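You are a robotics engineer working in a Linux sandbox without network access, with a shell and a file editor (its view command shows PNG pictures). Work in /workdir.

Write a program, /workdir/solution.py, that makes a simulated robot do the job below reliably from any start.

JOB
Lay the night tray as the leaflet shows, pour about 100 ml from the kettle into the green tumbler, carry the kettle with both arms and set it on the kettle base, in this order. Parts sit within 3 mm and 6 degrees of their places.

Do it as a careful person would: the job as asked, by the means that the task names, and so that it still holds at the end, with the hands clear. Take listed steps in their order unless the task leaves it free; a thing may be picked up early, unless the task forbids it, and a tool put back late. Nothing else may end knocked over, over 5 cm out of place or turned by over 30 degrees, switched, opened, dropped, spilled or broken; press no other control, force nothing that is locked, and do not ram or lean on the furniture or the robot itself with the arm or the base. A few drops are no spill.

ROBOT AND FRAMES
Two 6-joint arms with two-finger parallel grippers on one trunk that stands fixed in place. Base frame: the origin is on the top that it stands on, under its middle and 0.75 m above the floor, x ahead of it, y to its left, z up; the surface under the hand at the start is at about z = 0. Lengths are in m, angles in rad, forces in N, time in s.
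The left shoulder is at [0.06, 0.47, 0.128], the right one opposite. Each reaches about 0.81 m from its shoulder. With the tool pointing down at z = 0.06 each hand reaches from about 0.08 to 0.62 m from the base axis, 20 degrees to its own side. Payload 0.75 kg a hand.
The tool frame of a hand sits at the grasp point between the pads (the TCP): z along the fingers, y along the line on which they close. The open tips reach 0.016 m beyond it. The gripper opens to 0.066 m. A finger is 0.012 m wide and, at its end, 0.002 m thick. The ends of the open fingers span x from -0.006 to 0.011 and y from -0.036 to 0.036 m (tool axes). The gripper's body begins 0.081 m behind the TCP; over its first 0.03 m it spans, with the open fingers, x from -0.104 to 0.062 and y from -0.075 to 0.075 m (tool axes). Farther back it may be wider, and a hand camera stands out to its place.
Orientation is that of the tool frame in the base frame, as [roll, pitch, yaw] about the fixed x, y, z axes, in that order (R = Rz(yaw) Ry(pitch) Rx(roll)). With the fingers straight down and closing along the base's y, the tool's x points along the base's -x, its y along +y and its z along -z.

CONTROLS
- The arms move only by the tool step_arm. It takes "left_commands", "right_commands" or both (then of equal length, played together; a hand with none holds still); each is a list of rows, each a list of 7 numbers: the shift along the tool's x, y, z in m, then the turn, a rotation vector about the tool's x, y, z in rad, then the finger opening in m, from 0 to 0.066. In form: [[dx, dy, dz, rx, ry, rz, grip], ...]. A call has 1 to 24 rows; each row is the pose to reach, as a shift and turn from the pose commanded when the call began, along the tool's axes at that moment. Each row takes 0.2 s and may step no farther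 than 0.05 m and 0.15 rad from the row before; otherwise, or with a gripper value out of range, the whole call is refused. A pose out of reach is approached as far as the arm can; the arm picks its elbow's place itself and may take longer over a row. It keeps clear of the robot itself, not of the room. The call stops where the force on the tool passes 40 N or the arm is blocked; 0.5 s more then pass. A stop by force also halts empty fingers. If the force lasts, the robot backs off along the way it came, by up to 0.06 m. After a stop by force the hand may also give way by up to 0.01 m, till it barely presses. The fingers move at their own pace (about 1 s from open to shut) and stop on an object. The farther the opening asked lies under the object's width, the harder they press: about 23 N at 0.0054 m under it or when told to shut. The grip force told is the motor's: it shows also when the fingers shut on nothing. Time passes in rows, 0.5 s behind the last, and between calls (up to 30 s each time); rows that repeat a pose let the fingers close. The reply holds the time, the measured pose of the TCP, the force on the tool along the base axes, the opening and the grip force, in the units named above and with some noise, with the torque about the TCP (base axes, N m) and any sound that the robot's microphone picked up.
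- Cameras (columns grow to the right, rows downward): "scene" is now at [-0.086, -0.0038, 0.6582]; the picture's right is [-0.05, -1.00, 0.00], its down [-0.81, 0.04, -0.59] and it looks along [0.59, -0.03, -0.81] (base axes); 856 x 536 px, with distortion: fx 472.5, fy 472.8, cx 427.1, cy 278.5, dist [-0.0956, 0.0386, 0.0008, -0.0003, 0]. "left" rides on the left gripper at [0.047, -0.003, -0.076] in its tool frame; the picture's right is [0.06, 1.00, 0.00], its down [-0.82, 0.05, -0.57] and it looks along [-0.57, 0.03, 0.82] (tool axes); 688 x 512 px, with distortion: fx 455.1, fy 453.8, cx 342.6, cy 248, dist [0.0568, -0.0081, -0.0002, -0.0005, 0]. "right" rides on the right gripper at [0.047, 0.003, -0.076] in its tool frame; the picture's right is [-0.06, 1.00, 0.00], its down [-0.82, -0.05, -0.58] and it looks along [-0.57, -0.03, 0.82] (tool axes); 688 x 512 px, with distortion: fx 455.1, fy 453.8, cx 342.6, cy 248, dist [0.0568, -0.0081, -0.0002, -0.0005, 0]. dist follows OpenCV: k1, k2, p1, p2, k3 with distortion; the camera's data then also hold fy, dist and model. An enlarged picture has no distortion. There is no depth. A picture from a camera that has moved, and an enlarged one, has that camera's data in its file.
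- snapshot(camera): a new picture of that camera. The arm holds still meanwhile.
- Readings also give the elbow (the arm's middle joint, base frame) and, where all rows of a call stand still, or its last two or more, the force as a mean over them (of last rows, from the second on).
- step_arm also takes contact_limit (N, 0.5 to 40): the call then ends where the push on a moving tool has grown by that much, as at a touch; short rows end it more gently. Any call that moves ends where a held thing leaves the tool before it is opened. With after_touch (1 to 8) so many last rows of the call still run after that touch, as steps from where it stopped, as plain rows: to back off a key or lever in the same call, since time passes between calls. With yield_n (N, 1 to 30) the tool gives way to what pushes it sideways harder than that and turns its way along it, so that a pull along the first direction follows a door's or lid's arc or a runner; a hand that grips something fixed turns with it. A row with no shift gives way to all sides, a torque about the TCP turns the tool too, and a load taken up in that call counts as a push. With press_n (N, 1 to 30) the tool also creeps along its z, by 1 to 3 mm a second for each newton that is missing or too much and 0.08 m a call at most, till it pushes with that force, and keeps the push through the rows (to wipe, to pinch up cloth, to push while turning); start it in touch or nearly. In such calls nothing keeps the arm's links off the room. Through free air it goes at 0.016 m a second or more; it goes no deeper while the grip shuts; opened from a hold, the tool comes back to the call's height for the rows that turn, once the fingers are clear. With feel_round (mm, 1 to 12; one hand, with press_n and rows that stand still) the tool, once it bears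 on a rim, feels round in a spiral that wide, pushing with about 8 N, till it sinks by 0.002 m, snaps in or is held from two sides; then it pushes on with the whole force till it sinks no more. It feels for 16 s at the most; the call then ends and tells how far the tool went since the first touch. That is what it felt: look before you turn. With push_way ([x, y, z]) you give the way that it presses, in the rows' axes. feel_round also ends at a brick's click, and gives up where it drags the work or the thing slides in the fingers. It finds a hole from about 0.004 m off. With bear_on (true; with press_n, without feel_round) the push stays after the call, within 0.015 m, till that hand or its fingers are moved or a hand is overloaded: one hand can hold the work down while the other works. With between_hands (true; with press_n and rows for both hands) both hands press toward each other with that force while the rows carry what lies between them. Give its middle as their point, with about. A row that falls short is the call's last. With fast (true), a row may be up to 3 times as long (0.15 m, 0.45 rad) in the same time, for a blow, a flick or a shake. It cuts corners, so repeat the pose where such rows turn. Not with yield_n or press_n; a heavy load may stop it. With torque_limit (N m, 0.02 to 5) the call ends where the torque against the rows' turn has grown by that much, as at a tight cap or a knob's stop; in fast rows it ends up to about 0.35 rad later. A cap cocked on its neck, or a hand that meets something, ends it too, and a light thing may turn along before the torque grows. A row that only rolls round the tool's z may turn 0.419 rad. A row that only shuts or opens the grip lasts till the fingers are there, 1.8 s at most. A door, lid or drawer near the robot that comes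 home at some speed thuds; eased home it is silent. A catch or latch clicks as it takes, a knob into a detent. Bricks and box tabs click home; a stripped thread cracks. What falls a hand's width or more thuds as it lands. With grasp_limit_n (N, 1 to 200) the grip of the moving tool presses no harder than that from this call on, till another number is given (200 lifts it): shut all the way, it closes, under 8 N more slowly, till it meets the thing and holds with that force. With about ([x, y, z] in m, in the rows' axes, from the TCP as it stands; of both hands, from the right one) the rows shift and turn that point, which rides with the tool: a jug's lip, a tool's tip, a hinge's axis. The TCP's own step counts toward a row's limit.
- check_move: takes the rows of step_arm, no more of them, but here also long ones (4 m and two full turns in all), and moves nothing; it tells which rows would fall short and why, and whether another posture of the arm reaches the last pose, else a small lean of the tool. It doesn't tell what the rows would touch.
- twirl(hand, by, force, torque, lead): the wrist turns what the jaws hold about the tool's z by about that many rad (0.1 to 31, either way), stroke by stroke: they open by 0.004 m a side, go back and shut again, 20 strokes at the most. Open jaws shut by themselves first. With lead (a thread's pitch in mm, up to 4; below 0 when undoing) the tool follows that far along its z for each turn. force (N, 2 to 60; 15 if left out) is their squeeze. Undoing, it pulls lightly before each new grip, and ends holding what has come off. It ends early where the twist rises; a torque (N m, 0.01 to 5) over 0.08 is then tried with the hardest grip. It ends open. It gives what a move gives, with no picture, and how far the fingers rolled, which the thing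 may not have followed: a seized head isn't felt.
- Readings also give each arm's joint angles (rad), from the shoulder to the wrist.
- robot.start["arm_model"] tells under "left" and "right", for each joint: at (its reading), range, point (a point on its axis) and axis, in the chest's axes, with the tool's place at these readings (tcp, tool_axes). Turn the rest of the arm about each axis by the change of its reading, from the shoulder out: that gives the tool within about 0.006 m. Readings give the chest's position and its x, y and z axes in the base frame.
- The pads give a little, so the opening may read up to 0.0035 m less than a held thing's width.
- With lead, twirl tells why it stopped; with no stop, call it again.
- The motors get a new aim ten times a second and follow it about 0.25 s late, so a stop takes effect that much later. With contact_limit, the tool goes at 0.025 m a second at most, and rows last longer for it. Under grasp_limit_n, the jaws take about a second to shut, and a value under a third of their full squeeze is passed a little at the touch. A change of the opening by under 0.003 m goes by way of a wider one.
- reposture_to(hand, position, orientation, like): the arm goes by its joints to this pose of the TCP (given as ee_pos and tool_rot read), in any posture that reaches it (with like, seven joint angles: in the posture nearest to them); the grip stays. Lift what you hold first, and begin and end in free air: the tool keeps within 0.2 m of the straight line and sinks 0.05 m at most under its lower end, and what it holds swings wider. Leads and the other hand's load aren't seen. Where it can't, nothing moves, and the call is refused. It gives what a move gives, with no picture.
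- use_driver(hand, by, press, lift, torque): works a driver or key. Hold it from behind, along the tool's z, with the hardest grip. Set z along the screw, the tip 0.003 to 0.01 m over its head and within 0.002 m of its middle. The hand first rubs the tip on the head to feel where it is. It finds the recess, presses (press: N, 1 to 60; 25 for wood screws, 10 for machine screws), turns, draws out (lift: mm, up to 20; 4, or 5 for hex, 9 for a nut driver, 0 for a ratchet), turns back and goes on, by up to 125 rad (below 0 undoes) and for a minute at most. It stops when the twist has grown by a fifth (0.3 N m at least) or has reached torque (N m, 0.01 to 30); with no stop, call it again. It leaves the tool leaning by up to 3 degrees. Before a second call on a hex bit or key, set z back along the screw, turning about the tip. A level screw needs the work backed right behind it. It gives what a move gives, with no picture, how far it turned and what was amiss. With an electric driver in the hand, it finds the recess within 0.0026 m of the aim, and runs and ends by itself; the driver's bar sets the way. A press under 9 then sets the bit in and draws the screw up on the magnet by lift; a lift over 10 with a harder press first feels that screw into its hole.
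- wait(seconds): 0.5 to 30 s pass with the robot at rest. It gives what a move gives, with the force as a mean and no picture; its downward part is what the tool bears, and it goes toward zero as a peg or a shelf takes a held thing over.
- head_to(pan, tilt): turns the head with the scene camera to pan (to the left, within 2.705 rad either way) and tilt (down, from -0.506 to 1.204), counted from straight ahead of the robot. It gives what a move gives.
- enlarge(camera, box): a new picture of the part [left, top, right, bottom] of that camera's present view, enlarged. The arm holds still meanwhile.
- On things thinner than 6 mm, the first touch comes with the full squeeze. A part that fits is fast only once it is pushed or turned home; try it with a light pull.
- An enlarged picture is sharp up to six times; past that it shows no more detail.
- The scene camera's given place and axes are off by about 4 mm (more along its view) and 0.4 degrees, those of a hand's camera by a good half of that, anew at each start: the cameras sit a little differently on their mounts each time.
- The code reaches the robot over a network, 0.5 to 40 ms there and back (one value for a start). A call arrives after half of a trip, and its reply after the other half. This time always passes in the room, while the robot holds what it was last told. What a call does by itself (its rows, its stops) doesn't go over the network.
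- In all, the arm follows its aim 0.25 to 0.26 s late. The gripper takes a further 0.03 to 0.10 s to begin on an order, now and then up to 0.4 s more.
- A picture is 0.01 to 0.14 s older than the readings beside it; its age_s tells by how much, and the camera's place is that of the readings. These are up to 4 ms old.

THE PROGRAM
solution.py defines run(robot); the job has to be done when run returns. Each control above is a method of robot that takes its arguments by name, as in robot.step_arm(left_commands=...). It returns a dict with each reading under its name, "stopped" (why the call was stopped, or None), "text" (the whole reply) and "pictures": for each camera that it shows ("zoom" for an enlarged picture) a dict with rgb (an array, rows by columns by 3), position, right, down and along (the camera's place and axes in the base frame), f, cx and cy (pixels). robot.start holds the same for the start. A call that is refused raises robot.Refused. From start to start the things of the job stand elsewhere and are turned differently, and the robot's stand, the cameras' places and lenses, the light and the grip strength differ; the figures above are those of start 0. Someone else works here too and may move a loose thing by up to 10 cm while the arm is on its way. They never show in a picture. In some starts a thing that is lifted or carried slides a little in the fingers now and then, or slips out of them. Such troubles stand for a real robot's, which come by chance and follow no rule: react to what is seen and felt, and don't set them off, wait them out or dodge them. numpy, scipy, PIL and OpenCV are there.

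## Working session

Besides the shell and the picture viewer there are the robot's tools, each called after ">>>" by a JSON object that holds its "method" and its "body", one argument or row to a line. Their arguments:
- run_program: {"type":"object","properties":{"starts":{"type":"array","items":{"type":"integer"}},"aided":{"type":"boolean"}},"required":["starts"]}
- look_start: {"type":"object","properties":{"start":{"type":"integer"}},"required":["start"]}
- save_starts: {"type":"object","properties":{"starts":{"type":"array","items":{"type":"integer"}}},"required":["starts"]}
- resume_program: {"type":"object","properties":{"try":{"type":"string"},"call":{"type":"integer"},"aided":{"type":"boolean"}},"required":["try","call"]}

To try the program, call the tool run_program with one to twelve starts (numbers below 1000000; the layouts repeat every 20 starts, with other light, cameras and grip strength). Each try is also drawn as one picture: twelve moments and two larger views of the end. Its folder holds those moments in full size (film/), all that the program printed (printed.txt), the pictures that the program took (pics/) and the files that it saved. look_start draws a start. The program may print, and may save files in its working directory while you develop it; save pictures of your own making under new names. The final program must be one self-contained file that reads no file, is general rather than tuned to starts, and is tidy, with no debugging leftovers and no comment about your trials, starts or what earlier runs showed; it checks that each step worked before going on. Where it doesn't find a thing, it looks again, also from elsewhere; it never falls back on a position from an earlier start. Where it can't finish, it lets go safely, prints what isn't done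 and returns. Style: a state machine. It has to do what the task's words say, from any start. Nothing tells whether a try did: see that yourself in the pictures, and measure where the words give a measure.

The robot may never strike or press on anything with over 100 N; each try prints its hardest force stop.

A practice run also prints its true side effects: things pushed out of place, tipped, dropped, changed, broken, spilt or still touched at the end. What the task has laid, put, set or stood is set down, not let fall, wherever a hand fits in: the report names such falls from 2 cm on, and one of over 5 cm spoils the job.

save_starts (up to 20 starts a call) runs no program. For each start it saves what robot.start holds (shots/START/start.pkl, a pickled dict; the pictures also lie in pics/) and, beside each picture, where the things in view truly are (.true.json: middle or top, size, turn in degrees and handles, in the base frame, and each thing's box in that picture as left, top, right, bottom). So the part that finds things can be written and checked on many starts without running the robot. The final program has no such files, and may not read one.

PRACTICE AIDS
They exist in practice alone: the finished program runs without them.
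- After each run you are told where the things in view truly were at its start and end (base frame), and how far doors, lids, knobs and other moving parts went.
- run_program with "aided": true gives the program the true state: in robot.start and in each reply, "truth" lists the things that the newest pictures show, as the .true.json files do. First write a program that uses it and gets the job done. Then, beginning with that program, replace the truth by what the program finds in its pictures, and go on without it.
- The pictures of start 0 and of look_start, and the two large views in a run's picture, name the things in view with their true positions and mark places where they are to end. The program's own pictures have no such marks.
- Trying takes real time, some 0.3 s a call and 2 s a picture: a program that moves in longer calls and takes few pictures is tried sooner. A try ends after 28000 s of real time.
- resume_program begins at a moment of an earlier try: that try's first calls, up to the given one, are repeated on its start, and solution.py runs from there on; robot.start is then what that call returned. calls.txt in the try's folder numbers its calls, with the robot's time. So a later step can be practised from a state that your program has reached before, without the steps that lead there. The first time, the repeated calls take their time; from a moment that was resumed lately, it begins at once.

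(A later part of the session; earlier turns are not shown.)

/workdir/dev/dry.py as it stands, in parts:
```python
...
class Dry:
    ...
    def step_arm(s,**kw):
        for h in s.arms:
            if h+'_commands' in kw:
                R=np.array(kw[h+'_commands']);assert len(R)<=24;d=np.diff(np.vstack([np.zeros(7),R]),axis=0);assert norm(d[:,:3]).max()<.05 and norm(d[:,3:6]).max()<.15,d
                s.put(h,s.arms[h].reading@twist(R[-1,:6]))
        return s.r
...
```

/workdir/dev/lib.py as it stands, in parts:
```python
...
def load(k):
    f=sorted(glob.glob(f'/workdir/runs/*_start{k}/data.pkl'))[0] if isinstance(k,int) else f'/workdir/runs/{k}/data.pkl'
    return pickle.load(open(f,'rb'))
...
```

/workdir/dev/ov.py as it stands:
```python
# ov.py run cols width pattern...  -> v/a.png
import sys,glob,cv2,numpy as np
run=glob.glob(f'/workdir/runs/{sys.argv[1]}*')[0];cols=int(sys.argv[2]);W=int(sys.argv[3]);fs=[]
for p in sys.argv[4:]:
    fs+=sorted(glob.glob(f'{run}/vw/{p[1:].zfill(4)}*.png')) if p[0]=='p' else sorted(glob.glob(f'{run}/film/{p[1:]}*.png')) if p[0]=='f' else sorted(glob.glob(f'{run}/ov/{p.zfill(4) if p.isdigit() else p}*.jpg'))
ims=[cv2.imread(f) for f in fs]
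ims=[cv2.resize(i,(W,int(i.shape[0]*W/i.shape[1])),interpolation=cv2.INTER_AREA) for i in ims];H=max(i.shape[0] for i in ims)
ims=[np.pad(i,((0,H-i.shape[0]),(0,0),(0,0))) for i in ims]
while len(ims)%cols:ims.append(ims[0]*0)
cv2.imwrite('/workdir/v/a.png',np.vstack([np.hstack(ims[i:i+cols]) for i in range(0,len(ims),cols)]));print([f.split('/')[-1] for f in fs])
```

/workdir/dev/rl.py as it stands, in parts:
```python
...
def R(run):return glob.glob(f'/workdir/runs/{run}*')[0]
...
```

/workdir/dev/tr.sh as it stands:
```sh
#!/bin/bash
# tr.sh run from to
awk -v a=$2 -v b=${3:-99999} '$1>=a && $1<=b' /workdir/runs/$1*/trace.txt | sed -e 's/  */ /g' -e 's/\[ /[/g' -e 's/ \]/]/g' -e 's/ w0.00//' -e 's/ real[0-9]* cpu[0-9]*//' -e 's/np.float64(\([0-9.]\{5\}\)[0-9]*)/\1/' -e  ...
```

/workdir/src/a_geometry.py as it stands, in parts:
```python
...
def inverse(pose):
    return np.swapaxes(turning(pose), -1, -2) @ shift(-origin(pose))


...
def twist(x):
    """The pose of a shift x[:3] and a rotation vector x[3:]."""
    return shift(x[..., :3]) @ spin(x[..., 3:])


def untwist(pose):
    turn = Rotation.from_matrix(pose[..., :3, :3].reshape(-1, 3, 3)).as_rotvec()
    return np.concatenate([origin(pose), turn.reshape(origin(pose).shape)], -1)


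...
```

```bash
cd /workdir && cat > dev/kt.sh <<'E'
#!/bin/bash
# kt.sh run STATE nlines : trace from the first time of a state
awk -v s="$2" '$2==s{f=1} f' /workdir/runs/$1*/trace.txt | sed -e 's/  */ /g' -e 's/\[ /[/g' -e 's/ \]/]/g' -e 's/ w0.00//' -e 's/ real[0-9]* cpu[0-9]*//' -e 's/np.float64(\([-0-9.]*\))/\1/g' -e 's/array//g' -e 's/\. / /g' -e 's/\.\]/]/g' | grep -v -E "match_seated|match card q" | head -$3 | cut -c1-200
E
chmod +x dev/kt.sh; dev/kt.sh 016_start61 REACH_KETTLE 22; echo; dev/kt.sh 016_start68 SET_DOWN 32; echo; dev/kt.sh 016_start76 SET_DOWN 62
```

```text
 289 REACH_KETTLE tumbler clock481
 289 pour turn20 [(([68., 0., 188]), ([3.4, 0 , -9.4]), 0.15), (([113., 0., 80]), ([-9.3, 3 , -2]), -0.75)]
 295 match kettle q0.44 seen2444 [1.7 -0.2 -0.5]mm [-0.6 -0.2 -0.7]deg
 302 settle 7 calls [-5.9 90 67.2] [-4.6 -10 1.8]
 309 settle 7 calls [-13.9 54.8 49.1] [-1.5 -5.4 0.3]
 310 settle 1 calls [1 -0.5 1.4] [0.7 0 0.2]
 311 settle 1 calls [-0.3 -1.8 1] [-0.2 0 0.1]
 311 GRASP_KETTLE tumbler clock516
 313 grip (0.0,) ['0.0 24.6N', '32.2 33.2N']
 316 match kettle q0.49 seen1488 [1.1 -0.7 3.1]mm [-0.2 0.5 -1.4]deg
 316 LET_GO tumbler clock519
 318 grip (0.066,) ['66.0 0.2N', '66.0 0.2N']
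 320 LOOK tumbler clock526
 325 CHOOSE tumbler clock539
 326 match kettle q0.51 seen1144 [1.5 -1.1 1.7]mm [0.1 -0.5 -0.2]deg
 326 REACH_KETTLE tumbler clock539
 326 pour turn20 [(([68., 0., 188]), ([3.4, 0 , -9.4]), 0.15), (([113., 0., 80]), ([-9.3, 3 , -2]), -0.75)]
 332 match kettle q0.43 seen2437 [1.5 0.3 0.5]mm [-0.2 0.1 -0.7]deg
 339 settle 7 calls [-6.6 89.3 68.8] [-4.6 -10 1.9]
 346 settle 7 calls [-14.9 55.1 50.3] [-1.6 -5.9 0.3]
 347 settle 1 calls [0.6 -0.6 1.6] [0.7 -0.2 0.1]
 348 settle 1 calls [1.4 -1.7 0.9] [-0.2 0.2 -0.1]

 468 SET_DOWN tumbler clock629
 469 carry -3.0 felt3.6 t630.2 miss [0 1 2 3 -3 3] off [-1 2 -0 15 -9 6] w [39.1, 29.2] F [13 -4 -1 -9 -8 -2] [([0.477, 0.21, 0.117], -91.0, 6)]
 472 match kettle q0.43 seen1171 [13.9 -5 -3.3]mm [-0.9 -5.2 -0.5]deg
 473 carry -3.0 felt3.5 t631.3 miss [1 1 -2 4 -2 -1] off [-1 2 -1 17 -10 6] w [39.1, 29.2] F [-4 9 -10 -9 -7 -0] [([0.48, 0.214, 0.122], -91.0, 4)]
 476 match kettle q0.47 seen1219 [0.5 -4.3 1.4]mm [-0.5 -1.1 0.1]deg
 477 carry -3.0 felt3.5 t632.4 miss [0 0 -1 3 -3 -1] off [-1 2 -2 19 -12 5] w [39.1, 29.2] F [-3 8 -9 -9 -7 0] [([0.484, 0.214, 0.12], -91.0, 3)]
 480 match kettle q0.43 seen1268 [-1.9 -3.1 1]mm [-0.2 0 0.2]deg
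 481 carry -3.0 felt3.6 t633.5 miss [-1 0 -1 2 -3 0] off [-1 3 -2 20 -14 5] w [39.1, 29.2] F [-4 8 -10 -10 -8 -1] [([0.487, 0.211, 0.118], -91.0, 3)]
 484 match kettle q0.45 seen1244 [-0.9 -0 0.6]mm [-0 -0.1 0.2]deg
 485 carry -3.0 felt3.4 t634.6 miss [-1 1 1 2 -2 1] off [-1 3 -2 20 -15 6] w [39.1, 29.2] F [12 -6 -1 2 6 -7] [([0.487, 0.21, 0.116], -91.0, 3)]
 488 match kettle q0.45 seen1231 [-1.7 -3 1.7]mm [-0 -0 2.4]deg
 489 carry -6.0 felt3.1 t635.9 miss [1 1 -2 2 -2 -2] off [-1 4 -3 20 -16 5] w [39.1, 29.2] F [13 -5 1 -4 -3 -3] [([0.488, 0.208, 0.11], -93.0, 3)]
 490 carry -8.5 felt3.2 t636.6 miss [2 2 -8 3 -2 -7] off [-0 4 -6 20 -17 3] w [39.1, 29.2] F [11 -5 4 -3 -0 1] [([0.487, 0.207, 0.11], -93.0, 3)]
 491 carry -10.5 felt3.3 t637.5 miss [3 3 -12 3 -2 -11] off [-0 4 -6 20 -17 3] w [38.9, 29.2] F [9 -9 7 -6 0 6] [([0.487, 0.207, 0.11], -93.0, 3)]
 492 carry -12.0 felt3.2 t638.3 miss [3 3 -16 3 -2 -15] off [-0 4 -6 20 -17 3] w [38.9, 29.2] F [7 -8 8 -10 -2 7] [([0.486, 0.207, 0.11], -93.0, 3)]
 493 carry -12.5 felt2.8 t639.0 miss [3 2 -17 3 -2 -16] off [-0 4 -6 20 -17 3] w [38.9, 29.2] F [8 -11 12 -12 2 8] [([0.486, 0.207, 0.109], -93.0, 2)]
 496 match kettle q0.42 seen1198 [6.2 -2.4 -0.7]mm [0.6 -1.4 -0.5]deg
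 497 carry -8.3 felt2.7 t640.4 miss [1 3 -9 3 1 -9] off [0 6 -11 20 -16 -2] w [38.9, 29.1] F [-4 4 2 -7 -5 -2] [([0.491, 0.208, 0.111], -93.0, 4)]
 498 carry -4.2 felt2.9 t641.3 miss [-0 2 1 2 -1 1] off [0 7 -10 20 -16 -1] w [38.9, 29.1] F [-3 3 -3 1 7 -5] [([0.492, 0.21, 0.111], -93.0, 4)]
 499 carry 0.0 felt3.6 t642.2 miss [-0 0 8 4 -1 8] off [0 7 -6 20 -17 4] w [38.9, 29.1] F [-3 5 -8 1 7 -6] [([0.491, 0.211, 0.114], -93.0, 5)]
 499 SET_DOWN tumbler clock642
 500 carry -3.0 felt3.9 t643.2 miss [-0 -0 1 4 -1 1] off [-0 7 -5 20 -18 4] w [38.9, 29.1] F [14 -9 -0 -5 1 -1] [([0.49, 0.211, 0.113], -93.0, 5)]
 503 match kettle q0.45 seen1195 [0.1 -1.9 -0.4]mm [0 0 1.7]deg
 504 carry -3.0 felt4.0 t644.4 miss [1 0 1 6 -0 1] off [1 7 -5 20 -18 5] w [38.9, 29.1] F [12 -9 1 5 10 -7] [([0.49, 0.209, 0.113], -94.0, 5)]
 507 match kettle q0.44 seen1211 [1.2 -0.5 -1.1]mm [0.1 -0 0.6]deg
 508 carry -3.0 felt4.0 t645.5 miss [1 0 -0 6 -0 -0] off [1 8 -5 20 -18 5] w [38.9, 29.1] F [3 1 -10 0 7 -6] [([0.49, 0.21, 0.115], -95.0, 5)]
 511 match kettle q0.45 seen1161 [-0.3 -0.4 0.9]mm [-0.1 0.1 0.7]deg
 512 carry -3.0 felt4.1 t646.6 miss [-0 1 1 5 0 1] off [1 8 -4 20 -18 5] w [38.9, 29.1] F [7 -5 -4 5 11 -5] [([0.491, 0.209, 0.113], -96.0, 5)]
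 515 match kettle q0.45 seen1167 [2.1 0.3 -0.8]mm [0 -0.1 -0.5]deg
 516 carry -3.0 felt4.3 t647.8 miss [-1 -0 -1 5 -0 -1] off [1 8 -5 20 -18 4] w [38.9, 29.1] F [11 -7 -2 -10 -6 0] [([0.492, 0.212, 0.116], -95.0, 5)]
 519 match kettle q0.45 seen1170 [0.7 -0.7 -1.4]mm [-0.2 -0.2 -0.2]deg
 520 carry -6.0 felt3.6 t649.1 miss [1 0 -3 5 0 -4] off [1 8 -7 20 -18 2] w [38.9, 29.1] F [11 -8 0 -8 -5 1] [([0.491, 0.212, 0.112], -95.0, 4)]

 430 SET_DOWN tumbler clock565
 431 carry -3.0 felt1.2 t565.8 miss [0 -1 -1 0 -1 -1] off [4 4 4 -4 2 -2] w [39.8, 32.2] F [5 -2 -4 3 -3 1] [([0.43, 0.109, 0.125], -93.0, 2)]
 434 match kettle q0.49 seen1162 [2.9 2.1 -1.7]mm [1.6 -1.2 -0.6]deg
 435 carry -3.0 felt1.3 t566.9 miss [1 1 2 1 1 2] off [5 5 4 -3 3 -1] w [39.8, 32.2] F [-9 12 -9 -2 -9 1] [([0.431, 0.108, 0.123], -93.0, 1)]
 438 match kettle q0.48 seen1183 [0.2 -0.9 0.6]mm [-0.5 -0.4 -0]deg
 439 carry -3.0 felt1.6 t568.0 miss [-0 -0 1 1 -1 1] off [5 5 5 -2 2 0] w [39.8, 32.2] F [3 -0 -6 -2 -8 1] [([0.432, 0.109, 0.123], -93.0, 1)]
 442 match kettle q0.47 seen1168 [1.3 -0.6 -1.6]mm [-0 -0.2 0.2]deg
 443 carry -6.0 felt1.3 t569.3 miss [-0 0 -1 0 -0 -1] off [5 5 5 -2 2 -0] w [39.8, 32.2] F [8 -2 -3 -2 -8 2] [([0.432, 0.109, 0.119], -93.0, 1)]
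 444 carry -8.5 felt1.6 t570.0 miss [-0 1 0 0 -0 1] off [4 5 5 -2 2 -0] w [39.8, 32.2] F [8 -3 -3 -3 -9 1] [([0.433, 0.109, 0.112], -93.0, 1)]
 445 carry -10.5 felt1.6 t570.8 miss [-0 0 -1 0 -1 -1] off [4 5 5 -2 2 -0] w [39.8, 32.2] F [6 -4 -3 -4 -9 2] [([0.432, 0.11, 0.108], -93.0, 1)]
 446 carry -12.0 felt1.1 t571.6 miss [1 -1 -5 1 -2 -5] off [4 5 5 -2 2 -0] w [39.8, 32.2] F [5 -5 2 -4 -7 4] [([0.432, 0.111, 0.108], -93.0, 0)]
 447 carry -12.5 felt1.0 t572.3 miss [1 -1 -6 1 -2 -6] off [4 5 5 -2 2 -0] w [39.8, 32.2] F [-2 -2 -2 -1 -1 4] [([0.432, 0.111, 0.108], -93.0, 0)]
 450 match kettle q0.47 seen1168 [-0.7 0.4 1.6]mm [0 0.2 -0.3]deg
 450 LET_GO tumbler clock572
 452 grip (0.066,) ['65.8 0.1N', '66.0 0.0N']
 454 LOOK tumbler clock580
 460 CHOOSE tumbler clock596
 461 match kettle q0.52 seen1126 [0.1 0.3 0.2]mm [0.2 0 0.1]deg
 461 REACH_KETTLE tumbler clock596
 461 pour turn40 [(([68., 0., 188]), ([3.4, 0 , -9.4]), 0.6), (([113., 0., 80]), ([-9.3, 3 , -2]), -0.15)]
 468 match kettle q0.44 seen1898 [1.1 -2.8 0.7]mm [-1 -0.4 0.8]deg
 469 settle 1 calls [-0.6 0.2 0] [-0.1 -0 -0.1]
 470 settle 1 calls [0.4 0.6 1.4] [-0.3 -0 0.4]
 471 settle 1 calls [-0.1 -0.3 0.5] [0.6 -0.1 -0.3]
 472 settle 1 calls [0.6 -0.7 2.1] [0.2 0.1 -0.1]
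 472 GRASP_KETTLE tumbler clock622
 474 grip (0.0,) ['39.8 32.6N', '32.2 33.3N']
 477 match kettle q0.48 seen1162 [0.1 0.7 -1.9]mm [-0.1 0.1 0.5]deg
 478 carry -9.0 felt1.1 t626.2 miss [1 -4 5 -0 -4 5] off [-1 2 -0 -1 2 -0] w [39.8, 32.2] F [-5 8 -6 1 -2 -4] [([0.431, 0.111, 0.108], -93.0, 0)]
 479 carry -7.5 felt1.6 t626.9 miss [0 -2 5 -1 -3 5] off [-0 1 2 -1 1 2] w [39.8, 32.2] F [-7 12 -9 4 -1 -6] [([0.432, 0.11, 0.111], -93.0, 0)]
 480 carry -5.0 felt2.5 t627.7 miss [1 1 1 0 -2 2] off [-0 1 2 -1 0 3] w [39.8, 32.2] F [-8 12 -10 5 -0 -5] [([0.431, 0.108, 0.122], -93.0, 1)]
 481 carry -2.0 felt2.7 t628.7 miss [2 2 1 1 -1 3] off [1 2 3 -1 -0 4] w [39.5, 32.2] F [-7 12 -10 3 -1 -5] [([0.43, 0.107, 0.13], -92.0, 2)]
 482 carry 0.0 felt2.8 t629.4 miss [2 3 0 1 -1 2] off [2 3 3 -0 -1 5] w [39.5, 32.2] F [-8 12 -10 1 -5 -6] [([0.43, 0.107, 0.136], -92.0, 2)]
 485 match kettle q0.48 seen1153 [1.7 -3.3 1.8]mm [-0.7 -0.1 -0.1]deg
 485 RETURN_KETTLE tumbler clock629
 486 carry 0.0 felt2.3 t630.4 miss [3 1 -3 2 -1 -2] off [3 4 1 1 -1 4] w [39.8, 32.2] F [8 -3 -0 -5 -8 -2] [([0.431, 0.109, 0.137], -92.0, 2)]
 486 SET_DOWN tumbler clock630
 487 carry -3.0 felt2.4 t631.3 miss [2 2 -3 0 -1 -2] off [4 5 -0 1 -2 3] w [39.8, 32.2] F [6 -4 -1 -3 -7 -1] [([0.432, 0.109, 0.129], -92.0, 1)]
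 490 match kettle q0.46 seen1173 [-0.6 -0.8 -1.3]mm [-0.2 -0.1 0.9]deg
 491 carry -3.0 felt1.7 t632.4 miss [1 1 -1 -1 -0 -0] off [5 5 -1 1 -2 3] w [39.8, 32.2] F [-3 4 -6 6 3 -4] [([0.434, 0.108, 0.128], -93.0, 1)]
 494 match kettle q0.48 seen1142 [0.3 1.5 -0.5]mm [0.2 0 -0.4]deg
 495 carry -3.0 felt1.7 t633.5 miss [2 -0 0 1 -1 1] off [6 5 -1 1 -2 3] w [39.8, 32.2] F [3 -2 -5 5 -1 -6] [([0.431, 0.108, 0.127], -93.0, 1)]
 498 match kettle q0.47 seen1148 [1.1 -1.2 1.7]mm [-0.2 -0.2 -0.5]deg
 499 carry -3.0 felt1.0 t634.6 miss [-0 1 1 -1 2 0] off [6 5 0 1 -1 3] w [39.8, 32.5] F [-1 6 -2 -4 -9 -2] [([0.434, 0.107, 0.124], -93.0, 1)]
 502 match kettle q0.48 seen1178 [-1 1.7 -2.2]mm [0.3 0.5 0.5]deg
 503 carry -3.0 felt1.5 t635.7 miss [-1 -1 3 -0 -1 2] off [5 5 2 1 -1 5] w [39.8, 32.5] F [2 2 -7 5 -0 -6] [([0.433, 0.109, 0.125], -93.0, 1)]
 506 match kettle q0.48 seen1178 [1.4 -1.1 0.6]mm [-0.1 -0.5 -0.6]deg
 507 carry -6.0 felt1.0 t637.0 miss [0 -0 -6 -1 1 -7] off [5 5 -2 0 -1 1] w [39.8, 32.5] F [0 4 -6 -2 -9 1] [([0.435, 0.109, 0.125], -93.0, 1)]
 508 carry -8.5 felt1.3 t637.8 miss [-1 1 -3 -2 1 -2] off [5 5 -2 -0 -1 0] w [39.8, 32.5] F [4 0 -2 -0 -8 -0] [([0.436, 0.108, 0.116], -93.0, 1)]
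 509 carry -10.5 felt1.2 t638.5 miss [-1 1 -0 -2 1 -0] off [5 5 -2 -0 -1 0] w [39.8, 32.5] F [8 -3 1 -2 -10 1] [([0.435, 0.108, 0.108], -93.0, 1)]
 510 carry -12.0 felt1.2 t639.3 miss [-1 1 -4 -2 1 -4] off [5 5 -2 -0 -1 0] w [39.8, 32.2] F [7 -5 4 -1 -4 2] [([0.436, 0.108, 0.108], -93.0, 1)]
 511 carry -12.5 felt1.1 t640.0 miss [-1 0 -5 -2 1 -5] off [5 5 -2 -0 -1 0] w [39.5, 32.2] F [7 -9 7 -2 -1 3] [([0.435, 0.109, 0.108], -93.0, 1)]
 514 match kettle q0.48 seen1128 [-1.1 2.4 3.5]mm [0.9 0.3 -0.8]deg
 514 LET_GO tumbler clock640
 516 grip (0.066,) ['65.5 0.1N', '66.0 0.1N']
 518 LOOK tumbler clock647
 524 CHOOSE tumbler clock664
 525 match kettle q0.51 seen1126 [-0.3 0.3 -0.5]mm [-0 0.1 0]deg
 525 REACH_KETTLE tumbler clock664
 525 pour turn40 [(([68., 0., 188]), ([3.4, 0 , -9.4]), 0.6), (([118., 0., 100]), ([-9.2, 3.2, -2.3]), -0.3)]
 532 match kettle q0.44 seen1980 [2 -1.3 -1.1]mm [-0.6 -0.3 0.2]deg
 533 settle 1 calls [-0.2 -0.3 1.9] [-0.3 0 -0.1]
```

```bash
cd /workdir && python dev/ov.py 016_start77 1 1500 0325_match && grep -n -i -B1 -A6 "kettle" src/c_shapes.py | head -90
```

```text
['0325_match_kettle.jpg']
114-
115:# The kettle's frame lies on the desk under its axis when it stands on its base; x points to the handle.
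116:KETTLE_WALL = [(78.5, 26, 0), (78.5, 26.5, 1), (78, 60, 0), (74.5, 100, 0), (66, 140, 0), (57, 175, 0), (54, 188, 0),
117-               (53, 189, 0)]
118-HANDLE_COURSE = [(60, 190, 23, 41), (82, 189.5, 23, 40), (100, 184, 24, 38), (112, 171, 24, 36), (118.3, 150, 23, 35),
119-                 (119.7, 127, 23, 34), (118, 100, 22, 33), (112.7, 78.5, 22, 33), (104.3, 60, 22, 32), (93, 47, 22, 31)]
120-SPOUT = mm(-77.5, 0, 179.5)
121-
122-
123:def kettle_shape():
124-    """The steel wall (not where the handle's black spine covers it), the lid, the handle and the spout."""
125:    wall = loft(disc(), KETTLE_WALL, 8 * MM)[48:]
126-    lid = loft(disc(), [(50, 189, 1), (50, 188, 0)], 8 * MM)[:48]
127-    return Shape(wall[(wall[:, 0] < 0.04) | (np.abs(wall[:, 2] - 0.107) > 0.078)], lid,
128-                 skin(handle_rings(HANDLE_COURSE), [0] * 10, 5 * MM)[16:-16],
129-                 stripe([(-50, -21, 181), SPOUT / MM, (-50, 21, 181)], Z))
130-
131-
132:KETTLE_SHAPE = kettle_shape()
133-BASE_SHAPE = Shape(loft(disc(), [(82, 0, 0), (83, 4, 0), (83, 10, 0), (79, 15, 0)], 8 * MM))
```

View /workdir/v/a.png

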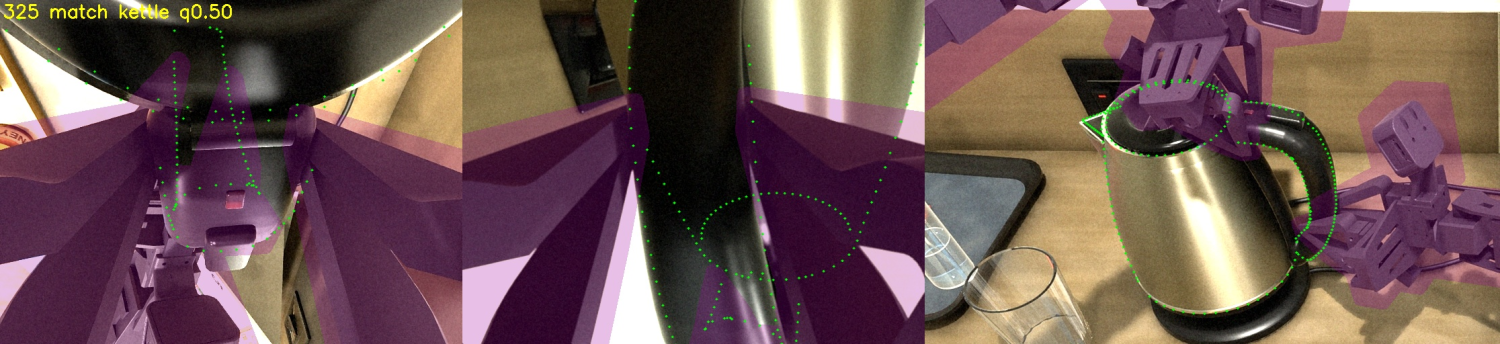

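```bash
cd /workdir && cat src/a_geometry.py > solution.py && cat >> solution.py <<'E'
import pickle
def run(robot):
    calls = pickle.load(open('/workdir/runs/016_start77/calls.pkl', 'rb'))
    kw = next(c[2] for c in calls if c[0] == 329)
    P = {k: np.concatenate([[np.eye(4)], twist(np.array(v)[:, :6])]) for k, v in kw.items()}
    for i in range(10):
        rows = {k: [list(untwist(inverse(p[i]) @ p[i + 1])) + [0.0]] for k, p in P.items()}
        r = robot.step_arm(**rows)
        k = [(o['centre'], o['yaw'], o['tilt']) for o in r['truth'] if o['name'] == 'kettle']
        print(i, r['clock'], r['left_grip_width'], r['right_grip_width'], r['left_contact_force'], r['right_contact_force'], k, r['stopped'])
        if r['stopped']: break
E
sed -n 1,189p src/a_geometry.py | grep -n "^def \|^class \|    def "
```

```text
23:class Trouble(Exception):
29:def mm(*values):
33:def norm(v):
37:def unit(v):
41:def dot(a, b):
45:def wrap(angle):
49:def heading(v):
53:def shift(p):
60:def spin(axis, angle=1.0):
68:def frame(origin, z, y):
77:def origin(pose):
81:def turning(pose):
86:def inverse(pose):
90:def about(point, motion):
94:def turned(pose, vectors):
98:def placed(pose, points):
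103:def twist(x):
108:def untwist(pose):
113:def between(a, b, count):
120:def lean(pose):
124:def levelled(pose):
129:def circle(count):
134:def lattice(low, high, spacing):
141:class Solid:
144:    def __init__(self, low, high, is_round=False, pose=np.eye(4)):
147:    def at(self, pose):
150:    def distance(self, points):
160:    def points(self, spacing=1.0):
169:def block(length, width, bottom, top, x=0, y=0):
174:def drum(radius, bottom, top):
179:def clearance(points, solids, radius=0.0, most=0.1):
```

>>> {"method": "resume_program", "body": {
  "try": "016_start77",
  "call": 328,
  "aided": true
}}

```text
start 77: the program ran to its end; ended at 537 s after 10 calls; force stops 0; side effects: kettle is still touched; picture: runs/017_start77/film.png
truly, at the start (base frame, m): bamboo night tray middle [0.26, 0.16, 0.008], turned -90.0 degrees; green tumbler middle [0.131, 0.12, 0.055], turned -68.0 degrees; camomile tin middle [0.101, 0.015, 0.031], turned 152.0 degrees; mini honey jar middle [0.379, -0.059, 0.02], turned 89.0 degrees; card holder middle [0.387, -0.258, 0.015], turned -90.0 degrees; good night card middle [0.305, -0.22, 0.038], turned -90.0 degrees; kettle middle [0.482, 0.258, 0.108], turned -93.0 degrees; kettle base middle [0.483, 0.285, 0.012], turned -93.0 degrees; kettle lid middle [0.484, 0.286, 0.192], turned to -0.0 degrees (shut 0.0, open 80.0); kettle switch middle [0.478, 0.184, 0.197], turned to 0.0 degrees (shut 0.0, open 14.0); mug middle [0.26, -0.445, 0.043], turned -125.0 degrees; lid middle [0.535, -0.62, 0.21], turned -80.0 degrees; mug middle [0.3, -0.585, 0.043], turned -140.0 degrees; sugar pot middle [0.425, -0.545, 0.021], turned -90.0 degrees; still water bottle middle [0.535, -0.62, 0.107], turned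 -80.0 degrees; night tray leaflet middle [0.512, -0.275, 0.133], turned -90.0 degrees
truly, at the end (base frame, m): bamboo night tray middle [0.262, 0.159, 0.008], turned -90.0 degrees; green tumbler middle [0.261, 0.232, 0.06], turned -48.0 degrees; camomile tin middle [0.286, 0.15, 0.036], turned -180.0 degrees; mini honey jar middle [0.287, 0.073, 0.028], turned -156.0 degrees; card holder middle [0.226, 0.108, 0.02], turned 90.0 degrees; good night card middle [0.226, 0.107, 0.049], turned -90.0 degrees; kettle middle [0.424, 0.22, 0.139], turned -79.0 degrees; kettle base middle [0.484, 0.286, 0.012], turned -93.0 degrees; kettle switch middle [0.44, 0.188, 0.25], turned to 0.0 degrees (shut 0.0, open 14.0); kettle lid middle [0.423, 0.278, 0.206], turned to -0.0 degrees (shut 0.0, open 80.0); kettle cord middle [0.592, 0.156, 0.004]; glass middle [0.405, 0.444, 0.05], turned -70.0 degrees; night board middle [0.265, -0.135, 0.011], turned -90.0 degrees; kettle plug middle [0.679, 0.41, 0.07], turned -90.0 degrees; kettle socket switch middle [0.691, 0.449, 0.075], turned to 14.0 degrees (shut 0.0, open 14.0); night tray leaflet middle [0.512, -0.275, 0.133], turned -90.0 degrees
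truly, parts that move: kettle lid turns from 0 (shut) to 80 (open) degrees: -0 at the start, -0 to -0 on the way, -0 at the end; kettle switch turns from 0 (shut) to 14 (open) degrees: 0 at the start, 0 to 0.5 on the way, 0 at the end; spray trigger turns from 0 (shut) to 20 (open) degrees: -0 at the start, -0 to -0 on the way, -0 at the end; left desk drawer slides from 0 (shut) to 350 (open) mm: 0 at the start, 0 to 0 on the way, 0 at the end; kettle socket switch turns from 0 (shut) to 14 (open) degrees: 14 at the start, 14 to 14 on the way, 14 at the end
0 529.2 0.0395 0.0325 [5.7, -0.5, -5.9] [4.5, 2.6, -6.0] [([0.454, 0.239, 0.147], -91.0, 8)] None
1 530.0 0.0395 0.0325 [5.7, -1.4, -6.5] [4.3, 5.1, -6.2] [([0.452, 0.237, 0.148], -91.0, 9)] None
2 530.7 0.0395 0.0325 [6.4, -0.7, -4.9] [4.3, 4.3, -4.7] [([0.451, 0.235, 0.151], -91.0, 10)] None
3 531.5 0.0395 0.0325 [7.1, -1.7, -3.7] [4.5, 4.6, -4.6] [([0.448, 0.234, 0.154], -90.0, 11)] None
4 532.4 0.0395 0.0322 [3.2, 0.6, -8.2] [4.9, 4.1, -5.2] [([0.446, 0.231, 0.155], -90.0, 11)] None
5 533.2 0.0395 0.0322 [5.1, -0.8, -5.4] [4.3, 5.8, -4.7] [([0.443, 0.23, 0.158], -90.0, 11)] None
6 534.1 0.0395 0.0322 [8.4, -2.0, -4.0] [4.2, 4.7, -4.9] [([0.441, 0.228, 0.162], -90.0, 12)] None
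7 535.4 0.032 0.0309 [-0.8, 0.7, 1.8] [3.7, 2.2, -6.7] [([0.426, 0.223, 0.141], -79.0, 25)] None
8 536.1 0.0018 0.0307 [0.6, -1.9, 3.9] [8.7, 6.4, -9.1] [([0.425, 0.22, 0.14], -79.0, 24)] None
9 536.9 0.0 0.0307 [2.5, -2.3, 1.6] [-0.2, -2.2, -2.0] [([0.424, 0.22, 0.139], -79.0, 24)] stopped in row 1 (left hand): the held thing left the tool; the commanded pose is now the measured one
```

```bash
cd /workdir; dev/tr.sh 016_start68 212 240 | grep -v match_seated; echo; dev/tr.sh 016_start76 150 206 | grep -v "match_seated"| cut -c1-110; echo;  grep -E "carry" runs/016_start68/trace.txt | awk '$1<470' | sed -e 's/  */ /g' -e 's/\. / /g' | awk 'NR%5==0' | cut -c1-190
```

```text
 213 CHOOSE honey jar clock339
 214 plan tumbler right cost6.1 final0 lean13>0 h28 roll0 from[384.1 -73.7 30.] to[61.1 -143.9 29.2]
 214 REACH tumbler clock339
 217 match_before_hand tumbler q0.66 seen375 [10.3 0.3 2.7]mm [-0.4 -6. 0.9]deg
 219 match_before_hand tumbler q0.64 seen337 [-1.3 -0. -0.6]mm [0.2 0.5 -0.1]deg
 220 settle 1 calls [0.3 1.1 2.9] [-0. -0.2 0.2]
 220 GRASP tumbler clock354
 221 settle 1 calls [-0.3 1.1 0.9] [0.1 0.4 0.3]
 222 match_resting tumbler q0.66 seen244 [-5.2 -0. -0.6]mm [-0.4 3.7 0.3]deg
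 224 grip (0.0,) ['49.5 33.3N']
 224 TROUBLE the fingers missed the tumbler
 224 RECOVER tumbler clock359
 227 grip (0.066,) ['64.9 0.1N']
 229 LOOK tumbler clock365
 233 CHOOSE tumbler clock373
 234 plan tumbler None
 234 TROUBLE no way to take the tumbler
 234 RECOVER tumbler clock373
 234 LOOK tumbler clock373
 236 CHOOSE tumbler clock373
 237 plan tumbler right cost8.0 final0 lean5>0 h28 roll12 from[386. -71.1 22.] to[61.1 -143.9 29.2]
 237 REACH tumbler clock373
 240 match_before_hand tumbler q0.63 seen350 [-2.8 0.8 -1.3]mm [-0.1 0.8 0.3]deg

 151 ALIGN tin clock264
 154 match tray q0.85 seen1239 [0.4 0.2 0.]mm [-0. 0. 0.]deg
 154 match_held tin q0.75 seen246 [-0.1 -0.3 -0.9]mm [-0.4 1. -0.1]deg
 154 INSERT tin clock265
 155 settle 1 calls [0.9 -0.7 -2.7] [-0.2 0.1 -0.1]
 161 match tray q0.82 seen1231 [-0. 0.3 0.1]mm [0. 0. 0.]deg
 161 match_held tin q0.71 seen246 [-0.9 -0.7 1.]mm [-0.6 0.1 -0.3]deg
 162 ALIGN tin clock275
 165 match tray q0.85 seen1273 [0.1 0.2 0.]mm [-0. 0.1 0.]deg
 165 match_held tin q0.74 seen250 [1. 0.6 -1.2]mm [0.4 -0. 0.2]deg
 165 INSERT tin clock276
 166 settle 1 calls [-1. 0.4 0.8] [0.4 -0. 0.2]
 172 match tray q0.82 seen1240 [-0.2 0. -0.]mm [0. 0. 0.]deg
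 172 match_held tin q0.74 seen238 [-0.1 -0.2 0.2]mm [-0.4 -0.1 -0.1]deg
 173 ALIGN tin clock286
 176 match tray q0.85 seen1251 [0. 0.5 -0.1]mm [-0. 0. 0.]deg
 176 match_held tin q0.74 seen250 [0.1 0.1 -0.2]mm [0.2 0.1 0.1]deg
 176 INSERT tin clock287
 177 settle 1 calls [1. 0.3 2.2] [-0. 0.1 0.]
 183 match tray q0.82 seen1216 [-0.2 0.6 -0.]mm [-0. 0. 0.]deg
 183 match_held tin q0.74 seen282 [-1.9 -0.3 1.]mm [-0. 1.5 0.1]deg
 184 ALIGN tin clock296
 187 match tray q0.84 seen1267 [-0. 0.3 0.]mm [-0. 0.1 0.1]deg
 187 match_held tin q0.73 seen251 [2. 0.3 -1.]mm [0.1 -1.5 0.]deg
 187 INSERT tin clock297
 188 settle 1 calls [-1. -0.2 0.8] [0.2 -0.2 -0.3]
 194 match tray q0.82 seen1200 [-0.4 0.5 0.1]mm [-0. 0. 0.1]deg
 194 match_held tin q0.74 seen241 [-0.3 -0.1 0.4]mm [-0.4 0. -0.4]deg
 195 ALIGN tin clock307
 198 match tray q0.85 seen1246 [-0.5 0.4 0.1]mm [0. 0.1 0.1]deg
 198 match_held tin q0.74 seen248 [0.3 0.2 -0.3]mm [0.3 -0. 0.3]deg
 198 INSERT tin clock308
 199 settle 1 calls [-0.1 1.1 1.6] [-0. 0.1 0.2]
 205 match tray q0.83 seen1211 [-0.8 0.6 -0.1]mm [-0. -0. 0.1]deg
 205 match_held tin q0.79 seen128 [-0.2 0.2 0.3]mm [0.2 -0. -0.]deg
 205 RELEASE tin clock316

 323 carry 0.0 felt2.8 t500.9 miss [ 0 2 2 1 -2 3.] off [ 1 4 5 3 -1 7.] w [40.3, 32.1] F [-5 9 -9 0 -4 -6.] [([0.48, 0.209, 0.132], -93.0, 2)]
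 332 carry 22.2 felt22.5 t512.4 miss [-2 -2 -1 1 -1 -1.] off [-1 4 4 7 -5 8.] w [39.1, 31.6] F [ 8 -6 -3 2 6 -3.] [([0.369, 0.125, 0.211], -85.0, 25)]
 342 carry 44.0 felt44.8 t520.8 miss [-0 -0 -0 1 1 -2.] off [-5 2 4 8 -4 5.] w [39.3, 30.4] F [ 7 -10 -3 -7 1 -4.] [([0.29, 0.064, 0.22], -81.0, 47)]
 362 carry 60.2 felt59.6 t536.3 miss [ 1 1 -0 1 0 0.] off [-2 2 4 11 -4 5.] w [39.3, 30.3] F [ 8 -12 -3 -6 5 -5.] [([0.29, 0.073, 0.214], -80.0, 62)]
 382 carry 69.8 felt68.7 t551.2 miss [ 1 0 -1 0 0 1.] off [-0 2 2 11 -5 8.] w [39.3, 30.3] F [ 8 -15 0 -6 6 -9.] [([0.291, 0.084, 0.206], -79.0, 71)]
 419 carry 75.0 felt73.5 t576.3 miss [ 1 -0 -2 0 -0 1.] off [ 1 1 -2 10 -6 12.] w [39.3, 30.3] F [ 5 -14 0 -6 7 -9.] [([0.291, 0.092, 0.216], -81.0, 76)]
 450 carry 71.5 felt72.3 t599.0 miss [ 0 -1 2 0 -1 0.] off [ 2 0 -4 9 -6 13.] w [39.3, 30.3] F [-1 -6 -2 3 16 -8.] [([0.291, 0.085, 0.208], -79.0, 75)]
 457 carry 52.5 felt54.5 t608.5 miss [-2 0 1 -1 2 -4.] off [-0 0 -2 7 -5 7.] w [39.3, 30.1] F [-2 0 -7 3 9 -4.] [([0.293, 0.063, 0.217], -80.0, 58)]
 462 carry 28.6 felt28.3 t615.9 miss [-1 0 0 1 -0 0.] off [-4 -1 -0 5 -2 2.] w [39.3, 30.1] F [-1 6 -8 -6 -7 -3.] [([0.329, 0.089, 0.213], -84.0, 31)]
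 467 carry 4.8 felt4.0 t627.8 miss [ 0 1 0 2 -1 1.] off [-2 -1 -1 11 -6 4.] w [39.1, 29.4] F [ -4 8 -9 -8 -10 -0.] [([0.47, 0.202, 0.128], -92.0, 8)]
```

```bash
cd /workdir && cat dev/rl.py | head -40; cat > dev/k3.py <<'E'
import pickle,sys,glob,numpy as np
np.set_printoptions(precision=1,suppress=True,linewidth=200)
run,name,a,b=sys.argv[1],sys.argv[2],int(sys.argv[3]),int(sys.argv[4])
seat={'camomile':(8,24),'honey':(85,26),'tumbler':(-75,0),'card holder':(50,-35)}[name]
calls=pickle.load(open(glob.glob(f'runs/{run}*/calls.pkl')[0],'rb'))
for n,nm,kw,r,st in calls:
    if a<=n<=b and nm=='step_arm':
        T={o['name']:o for o in r['truth']}
        t=T['bamboo night tray']; p=next((o for k,o in T.items() if name in k),None)
        if not p: continue
        y=np.radians(t['yaw']); R=np.array([[np.cos(y),np.sin(y)],[-np.sin(y),np.cos(y)]])
        d=R@(np.array(p['centre'][:2])-t['centre'][:2])*1e3-seat
        s='left' if 'left_commands' in kw else 'right'
        print(n,s,len(kw[s+'_commands']),'off',d,'z',p['centre'][2],'yaw',(p['yaw']-t['yaw']+45)%90-45,'tilt',p['tilt'],'F',r[s+'_contact_force'],'tray',t['centre'][:2],t['yaw'],'q',np.round(r[s+'_joint angles'],2).tolist())
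E
python dev/k3.py 016_start76 camomile 155 204; grep "plan tin" runs/016_start76/trace.txt; grep -n "INSERT\|plan honey" runs/016_start60/trace.txt runs/016_start79/trace.txt | grep -i honey | cut -c1-150
```

```text
# run library: load dumped fits/states of a traced run
exec(open("/workdir/dev/lib.py").read())
__name__='__main__'
exec(open('/workdir/dev/trace.py').read())
def R(run):return glob.glob(f'/workdir/runs/{run}*')[0]
def get(run,pat):
    f=sorted(glob.glob(f'{R(run)}/st/{pat}*'))[0];o=undump(f)
    fresh={t.name:t for t in make_things()}
    for t in (o[0].things if isinstance(o[0],Eyes) else o[1].things):t.__dict__.update({k:v for k,v in fresh[t.name].__dict__.items() if k!='pose'})
    return o
def calls(run):return pickle.load(open(R(run)+'/calls.pkl','rb'))
def view_at(run,k,job):
    C={c[0]:c for c in calls(run)}
    js=[j for j in glob.glob(R(run)+'/pics/*.json') if not j.endswith('true.json') and not j.split('/')[-1].startswith('000')];js.sort(key=lambda j:int(j.split('/')[-1].split('_')[0]))
    p=json.load(open(js[[c for c in sorted(C) if C[c][1] in('snapshot','enlarge')].index(k)]));p['rgb']=cv2.imread(f'{R(run)}/vw/{k:04d}.png')[:,:,::-1];v=View(p);v.pose=v.pose@job.eyes.scene_error;return v
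def last_tray_zoom(run,n):return max(c[0] for c in calls(run) if c[0]<=n and c[1]=='snapshot' and c[2]['camera']=='scene')+1
155 right 4 off [0.4 0.1] z 0.055 yaw 0.0 tilt 7 F [4.6, 8.4, 0.2] tray [0.19, 0.01] -82.0 q [1.2, 0.72, 0.0, 1.02, 0.17, 1.58, 1.09]
156 right 4 off [ 1.3 -1.1] z 0.046 yaw 1.0 tilt 7 F [0.3, 2.2, 1.5] tray [0.19, 0.01] -82.0 q [1.2, 0.72, 0.0, 1.05, 0.16, 1.54, 1.09]
157 right 3 off [-4.2  2.7] z 0.047 yaw 1.0 tilt 7 F [-3.8, -8.4, -1.7] tray [0.19, 0.01] -82.0 q [1.2, 0.74, 0.0, 1.0, 0.16, 1.57, 1.09]
158 right 9 off [-1.4  1.3] z 0.044 yaw 0.0 tilt 1 F [2.9, 7.6, 3.1] tray [0.19, 0.01] -82.0 q [1.21, 0.62, 0.0, 1.21, 0.14, 1.35, 1.08]
159 right 3 off [-1.5  0.3] z 0.043 yaw 0.0 tilt 1 F [-0.8, -4.0, 13.2] tray [0.19, 0.01] -82.0 q [1.21, 0.62, 0.0, 1.23, 0.14, 1.34, 1.07]
162 right 4 off [ 1.3 -1.1] z 0.054 yaw 0.0 tilt 0 F [0.0, 0.2, -4.3] tray [0.19, 0.01] -82.0 q [1.21, 0.61, 0.0, 1.19, 0.13, 1.39, 1.08]
163 right 2 off [ 0.2 -1.9] z 0.068 yaw 1.0 tilt 6 F [-3.2, -8.1, -1.3] tray [0.19, 0.01] -82.0 q [1.2, 0.69, 0.0, 1.02, 0.17, 1.58, 1.09]
166 right 4 off [-0.8 -1.8] z 0.059 yaw 1.0 tilt 6 F [-0.4, 1.9, 1.1] tray [0.19, 0.01] -82.0 q [1.2, 0.7, 0.0, 1.03, 0.17, 1.57, 1.09]
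167 right 4 off [-0.7 -0.8] z 0.049 yaw 0.0 tilt 7 F [0.9, 2.0, 2.0] tray [0.19, 0.01] -82.0 q [1.2, 0.72, 0.0, 1.03, 0.17, 1.55, 1.09]
168 right 3 off [-4.2  2.7] z 0.047 yaw 1.0 tilt 7 F [-2.9, -10.4, -1.1] tray [0.19, 0.01] -82.0 q [1.2, 0.74, 0.0, 1.0, 0.16, 1.57, 1.09]
169 right 9 off [-1.4  1.3] z 0.044 yaw 0.0 tilt 0 F [2.9, 5.4, 2.4] tray [0.19, 0.01] -82.0 q [1.21, 0.63, 0.0, 1.2, 0.13, 1.36, 1.08]
170 right 3 off [-1.5  0.3] z 0.043 yaw 0.0 tilt 1 F [1.8, 0.8, 12.9] tray [0.19, 0.01] -82.0 q [1.22, 0.62, 0.0, 1.22, 0.13, 1.34, 1.08]
173 right 4 off [ 0.3 -0.9] z 0.056 yaw 0.0 tilt 0 F [-0.5, -1.3, -2.8] tray [0.19, 0.01] -82.0 q [1.22, 0.61, 0.0, 1.19, 0.13, 1.39, 1.08]
174 right 3 off [ 0.2 -1.9] z 0.07 yaw 1.0 tilt 7 F [-3.1, -8.0, -3.1] tray [0.19, 0.01] -82.0 q [1.2, 0.7, 0.0, 1.0, 0.17, 1.6, 1.1]
177 right 4 off [-0.6  0.2] z 0.06 yaw 1.0 tilt 7 F [0.3, 1.0, 1.3] tray [0.19, 0.01] -82.0 q [1.2, 0.71, 0.0, 1.01, 0.17, 1.58, 1.09]
178 right 4 off [-0.6  0.2] z 0.048 yaw 0.0 tilt 7 F [0.2, 1.6, 1.4] tray [0.19, 0.01] -82.0 q [1.2, 0.72, 0.0, 1.04, 0.17, 1.54, 1.09]
179 right 3 off [-3.3  2.6] z 0.047 yaw 1.0 tilt 6 F [-3.0, -8.5, -1.5] tray [0.19, 0.01] -82.0 q [1.2, 0.74, 0.0, 1.01, 0.17, 1.55, 1.09]
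180 right 9 off [-1.5  0.3] z 0.043 yaw 0.0 tilt 1 F [3.0, 6.3, 2.3] tray [0.19, 0.01] -82.0 q [1.21, 0.62, 0.0, 1.21, 0.14, 1.35, 1.07]
181 right 3 off [-0.6  0.2] z 0.043 yaw 0.0 tilt 1 F [-0.9, -6.1, 12.9] tray [0.19, 0.01] -82.0 q [1.21, 0.62, 0.0, 1.23, 0.14, 1.34, 1.07]
184 right 4 off [0.4 0.1] z 0.054 yaw 0.0 tilt 0 F [0.4, -0.4, -4.0] tray [0.19, 0.01] -82.0 q [1.21, 0.61, 0.0, 1.2, 0.14, 1.38, 1.08]
185 right 2 off [-0.7 -0.8] z 0.069 yaw 1.0 tilt 5 F [-2.8, -8.2, -1.5] tray [0.19, 0.01] -82.0 q [1.21, 0.69, 0.0, 1.02, 0.14, 1.58, 1.1]
188 right 4 off [-0.8 -1.8] z 0.059 yaw 0.0 tilt 6 F [1.3, 1.0, 1.6] tray [0.19, 0.01] -82.0 q [1.2, 0.7, 0.0, 1.03, 0.17, 1.57, 1.1]
189 right 5 off [-0.8 -1.8] z 0.047 yaw 1.0 tilt 7 F [-0.7, -0.2, 1.6] tray [0.19, 0.01] -82.0 q [1.2, 0.73, 0.0, 1.03, 0.17, 1.56, 1.09]
190 right 3 off [-4.2  2.7] z 0.047 yaw 1.0 tilt 7 F [-3.6, -10.4, -0.5] tray [0.19, 0.01] -82.0 q [1.2, 0.75, 0.0, 0.99, 0.17, 1.58, 1.09]
191 right 9 off [-1.4  1.3] z 0.044 yaw 0.0 tilt 1 F [2.5, 6.3, 2.9] tray [0.19, 0.011] -82.0 q [1.21, 0.63, 0.0, 1.2, 0.14, 1.36, 1.07]
192 right 3 off [-0.6  0.2] z 0.043 yaw 0.0 tilt 1 F [1.0, -1.7, 16.3] tray [0.19, 0.011] -82.0 q [1.21, 0.62, 0.0, 1.22, 0.14, 1.35, 1.07]
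195 right 4 off [ 0.3 -0.9] z 0.055 yaw 1.0 tilt 0 F [0.1, -0.6, -4.3] tray [0.19, 0.011] -82.0 q [1.21, 0.62, 0.0, 1.18, 0.14, 1.4, 1.08]
196 right 2 off [ 0.3 -0.9] z 0.069 yaw 1.0 tilt 6 F [-2.9, -9.2, -1.4] tray [0.19, 0.011] -82.0 q [1.2, 0.7, 0.0, 1.0, 0.17, 1.6, 1.09]
199 right 4 off [-0.7 -0.8] z 0.06 yaw 1.0 tilt 7 F [0.1, 2.5, 2.0] tray [0.19, 0.011] -82.0 q [1.2, 0.71, 0.0, 1.01, 0.17, 1.58, 1.09]
200 right 4 off [-0.6  0.2] z 0.048 yaw 1.0 tilt 7 F [0.7, 2.1, 1.1] tray [0.19, 0.011] -82.0 q [1.2, 0.72, 0.0, 1.03, 0.17, 1.55, 1.09]
201 right 3 off [-4.2  2.7] z 0.048 yaw 1.0 tilt 6 F [-4.1, -8.7, -0.7] tray [0.19, 0.011] -82.0 q [1.2, 0.74, 0.0, 1.0, 0.16, 1.57, 1.09]
202 right 9 off [-1.4  1.3] z 0.044 yaw 0.0 tilt 1 F [3.4, 7.1, 1.6] tray [0.19, 0.011] -82.0 q [1.21, 0.63, 0.0, 1.2, 0.14, 1.36, 1.07]
203 right 3 off [ 0.3 -0.9] z 0.036 yaw 0.0 tilt 1 F [2.0, 1.2, 6.2] tray [0.19, 0.011] -82.0 q [1.22, 0.62, 0.0, 1.23, 0.14, 1.32, 1.07]
 131    plan tin right cost0.8 final1 lean12>10 h46 roll0 from[ 117.5 -230.1    9.3] to[209.9   9.    5. ]
 139    plan tin right cost0.8 final1 lean5>10 h46 roll0 from[ 120.2 -215.2    1.1] to[209.9   9.    5. ]
 149    plan tin right cost0.4 final1 lean6>11 h49 roll0 from[ 118.2 -216.1   41.1] to[209.9   9.    5. ]
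runs/016_start60/trace.txt:103: 156    plan honey jar left cost5.5 final1 lean20>20 h34 roll-24 from[563.1 107.9  -0.1] to[280.   91.4   4.9]
runs/016_start60/trace.txt:114: 171    plan honey jar left cost1.0 final1 lean31>22 h40 roll0 from[578.9  97.8  30.5] to[280.   91.4   4.9]
runs/016_start60/trace.txt:118: 178 INSERT honey jar clock316 real701 cpu51
runs/016_start60/trace.txt:125: 189 INSERT honey jar clock329 real735 cpu54
runs/016_start60/trace.txt:132: 200 INSERT honey jar clock342 real770 cpu56
runs/016_start79/trace.txt:79: 126    plan honey jar right cost1.9 final0 lean10>10 h34 roll-12 from[370.2 -66.2   0. ] to[100. -80.   0.]
runs/016_start79/trace.txt:90: 137    plan honey jar right cost0.4 final0 lean15>11 h36 roll0 from[364.9 -69.5  34.9] to[100.  70.   0.]
runs/016_start79/trace.txt:93: 142 INSERT honey jar clock266 real605 cpu51
runs/016_start79/trace.txt:151: 216    plan honey jar left cost1.0 final1 lean0>0 h34 roll0 from[100.4  71.4   0. ] to[239.1  16.9   5. ]
runs/016_start79/trace.txt:162: 228    plan honey jar left cost0.8 final1 lean2>1 h32 roll0 from[99.9 74.  35.8] to[239.1  16.9   5. ]
runs/016_start79/trace.txt:166: 233 INSERT honey jar clock395 real861 cpu67
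runs/016_start79/trace.txt:173: 244 INSERT honey jar clock407 real889 cpu69
runs/016_start79/trace.txt:180: 255 INSERT honey jar clock418 real922 cpu70
```

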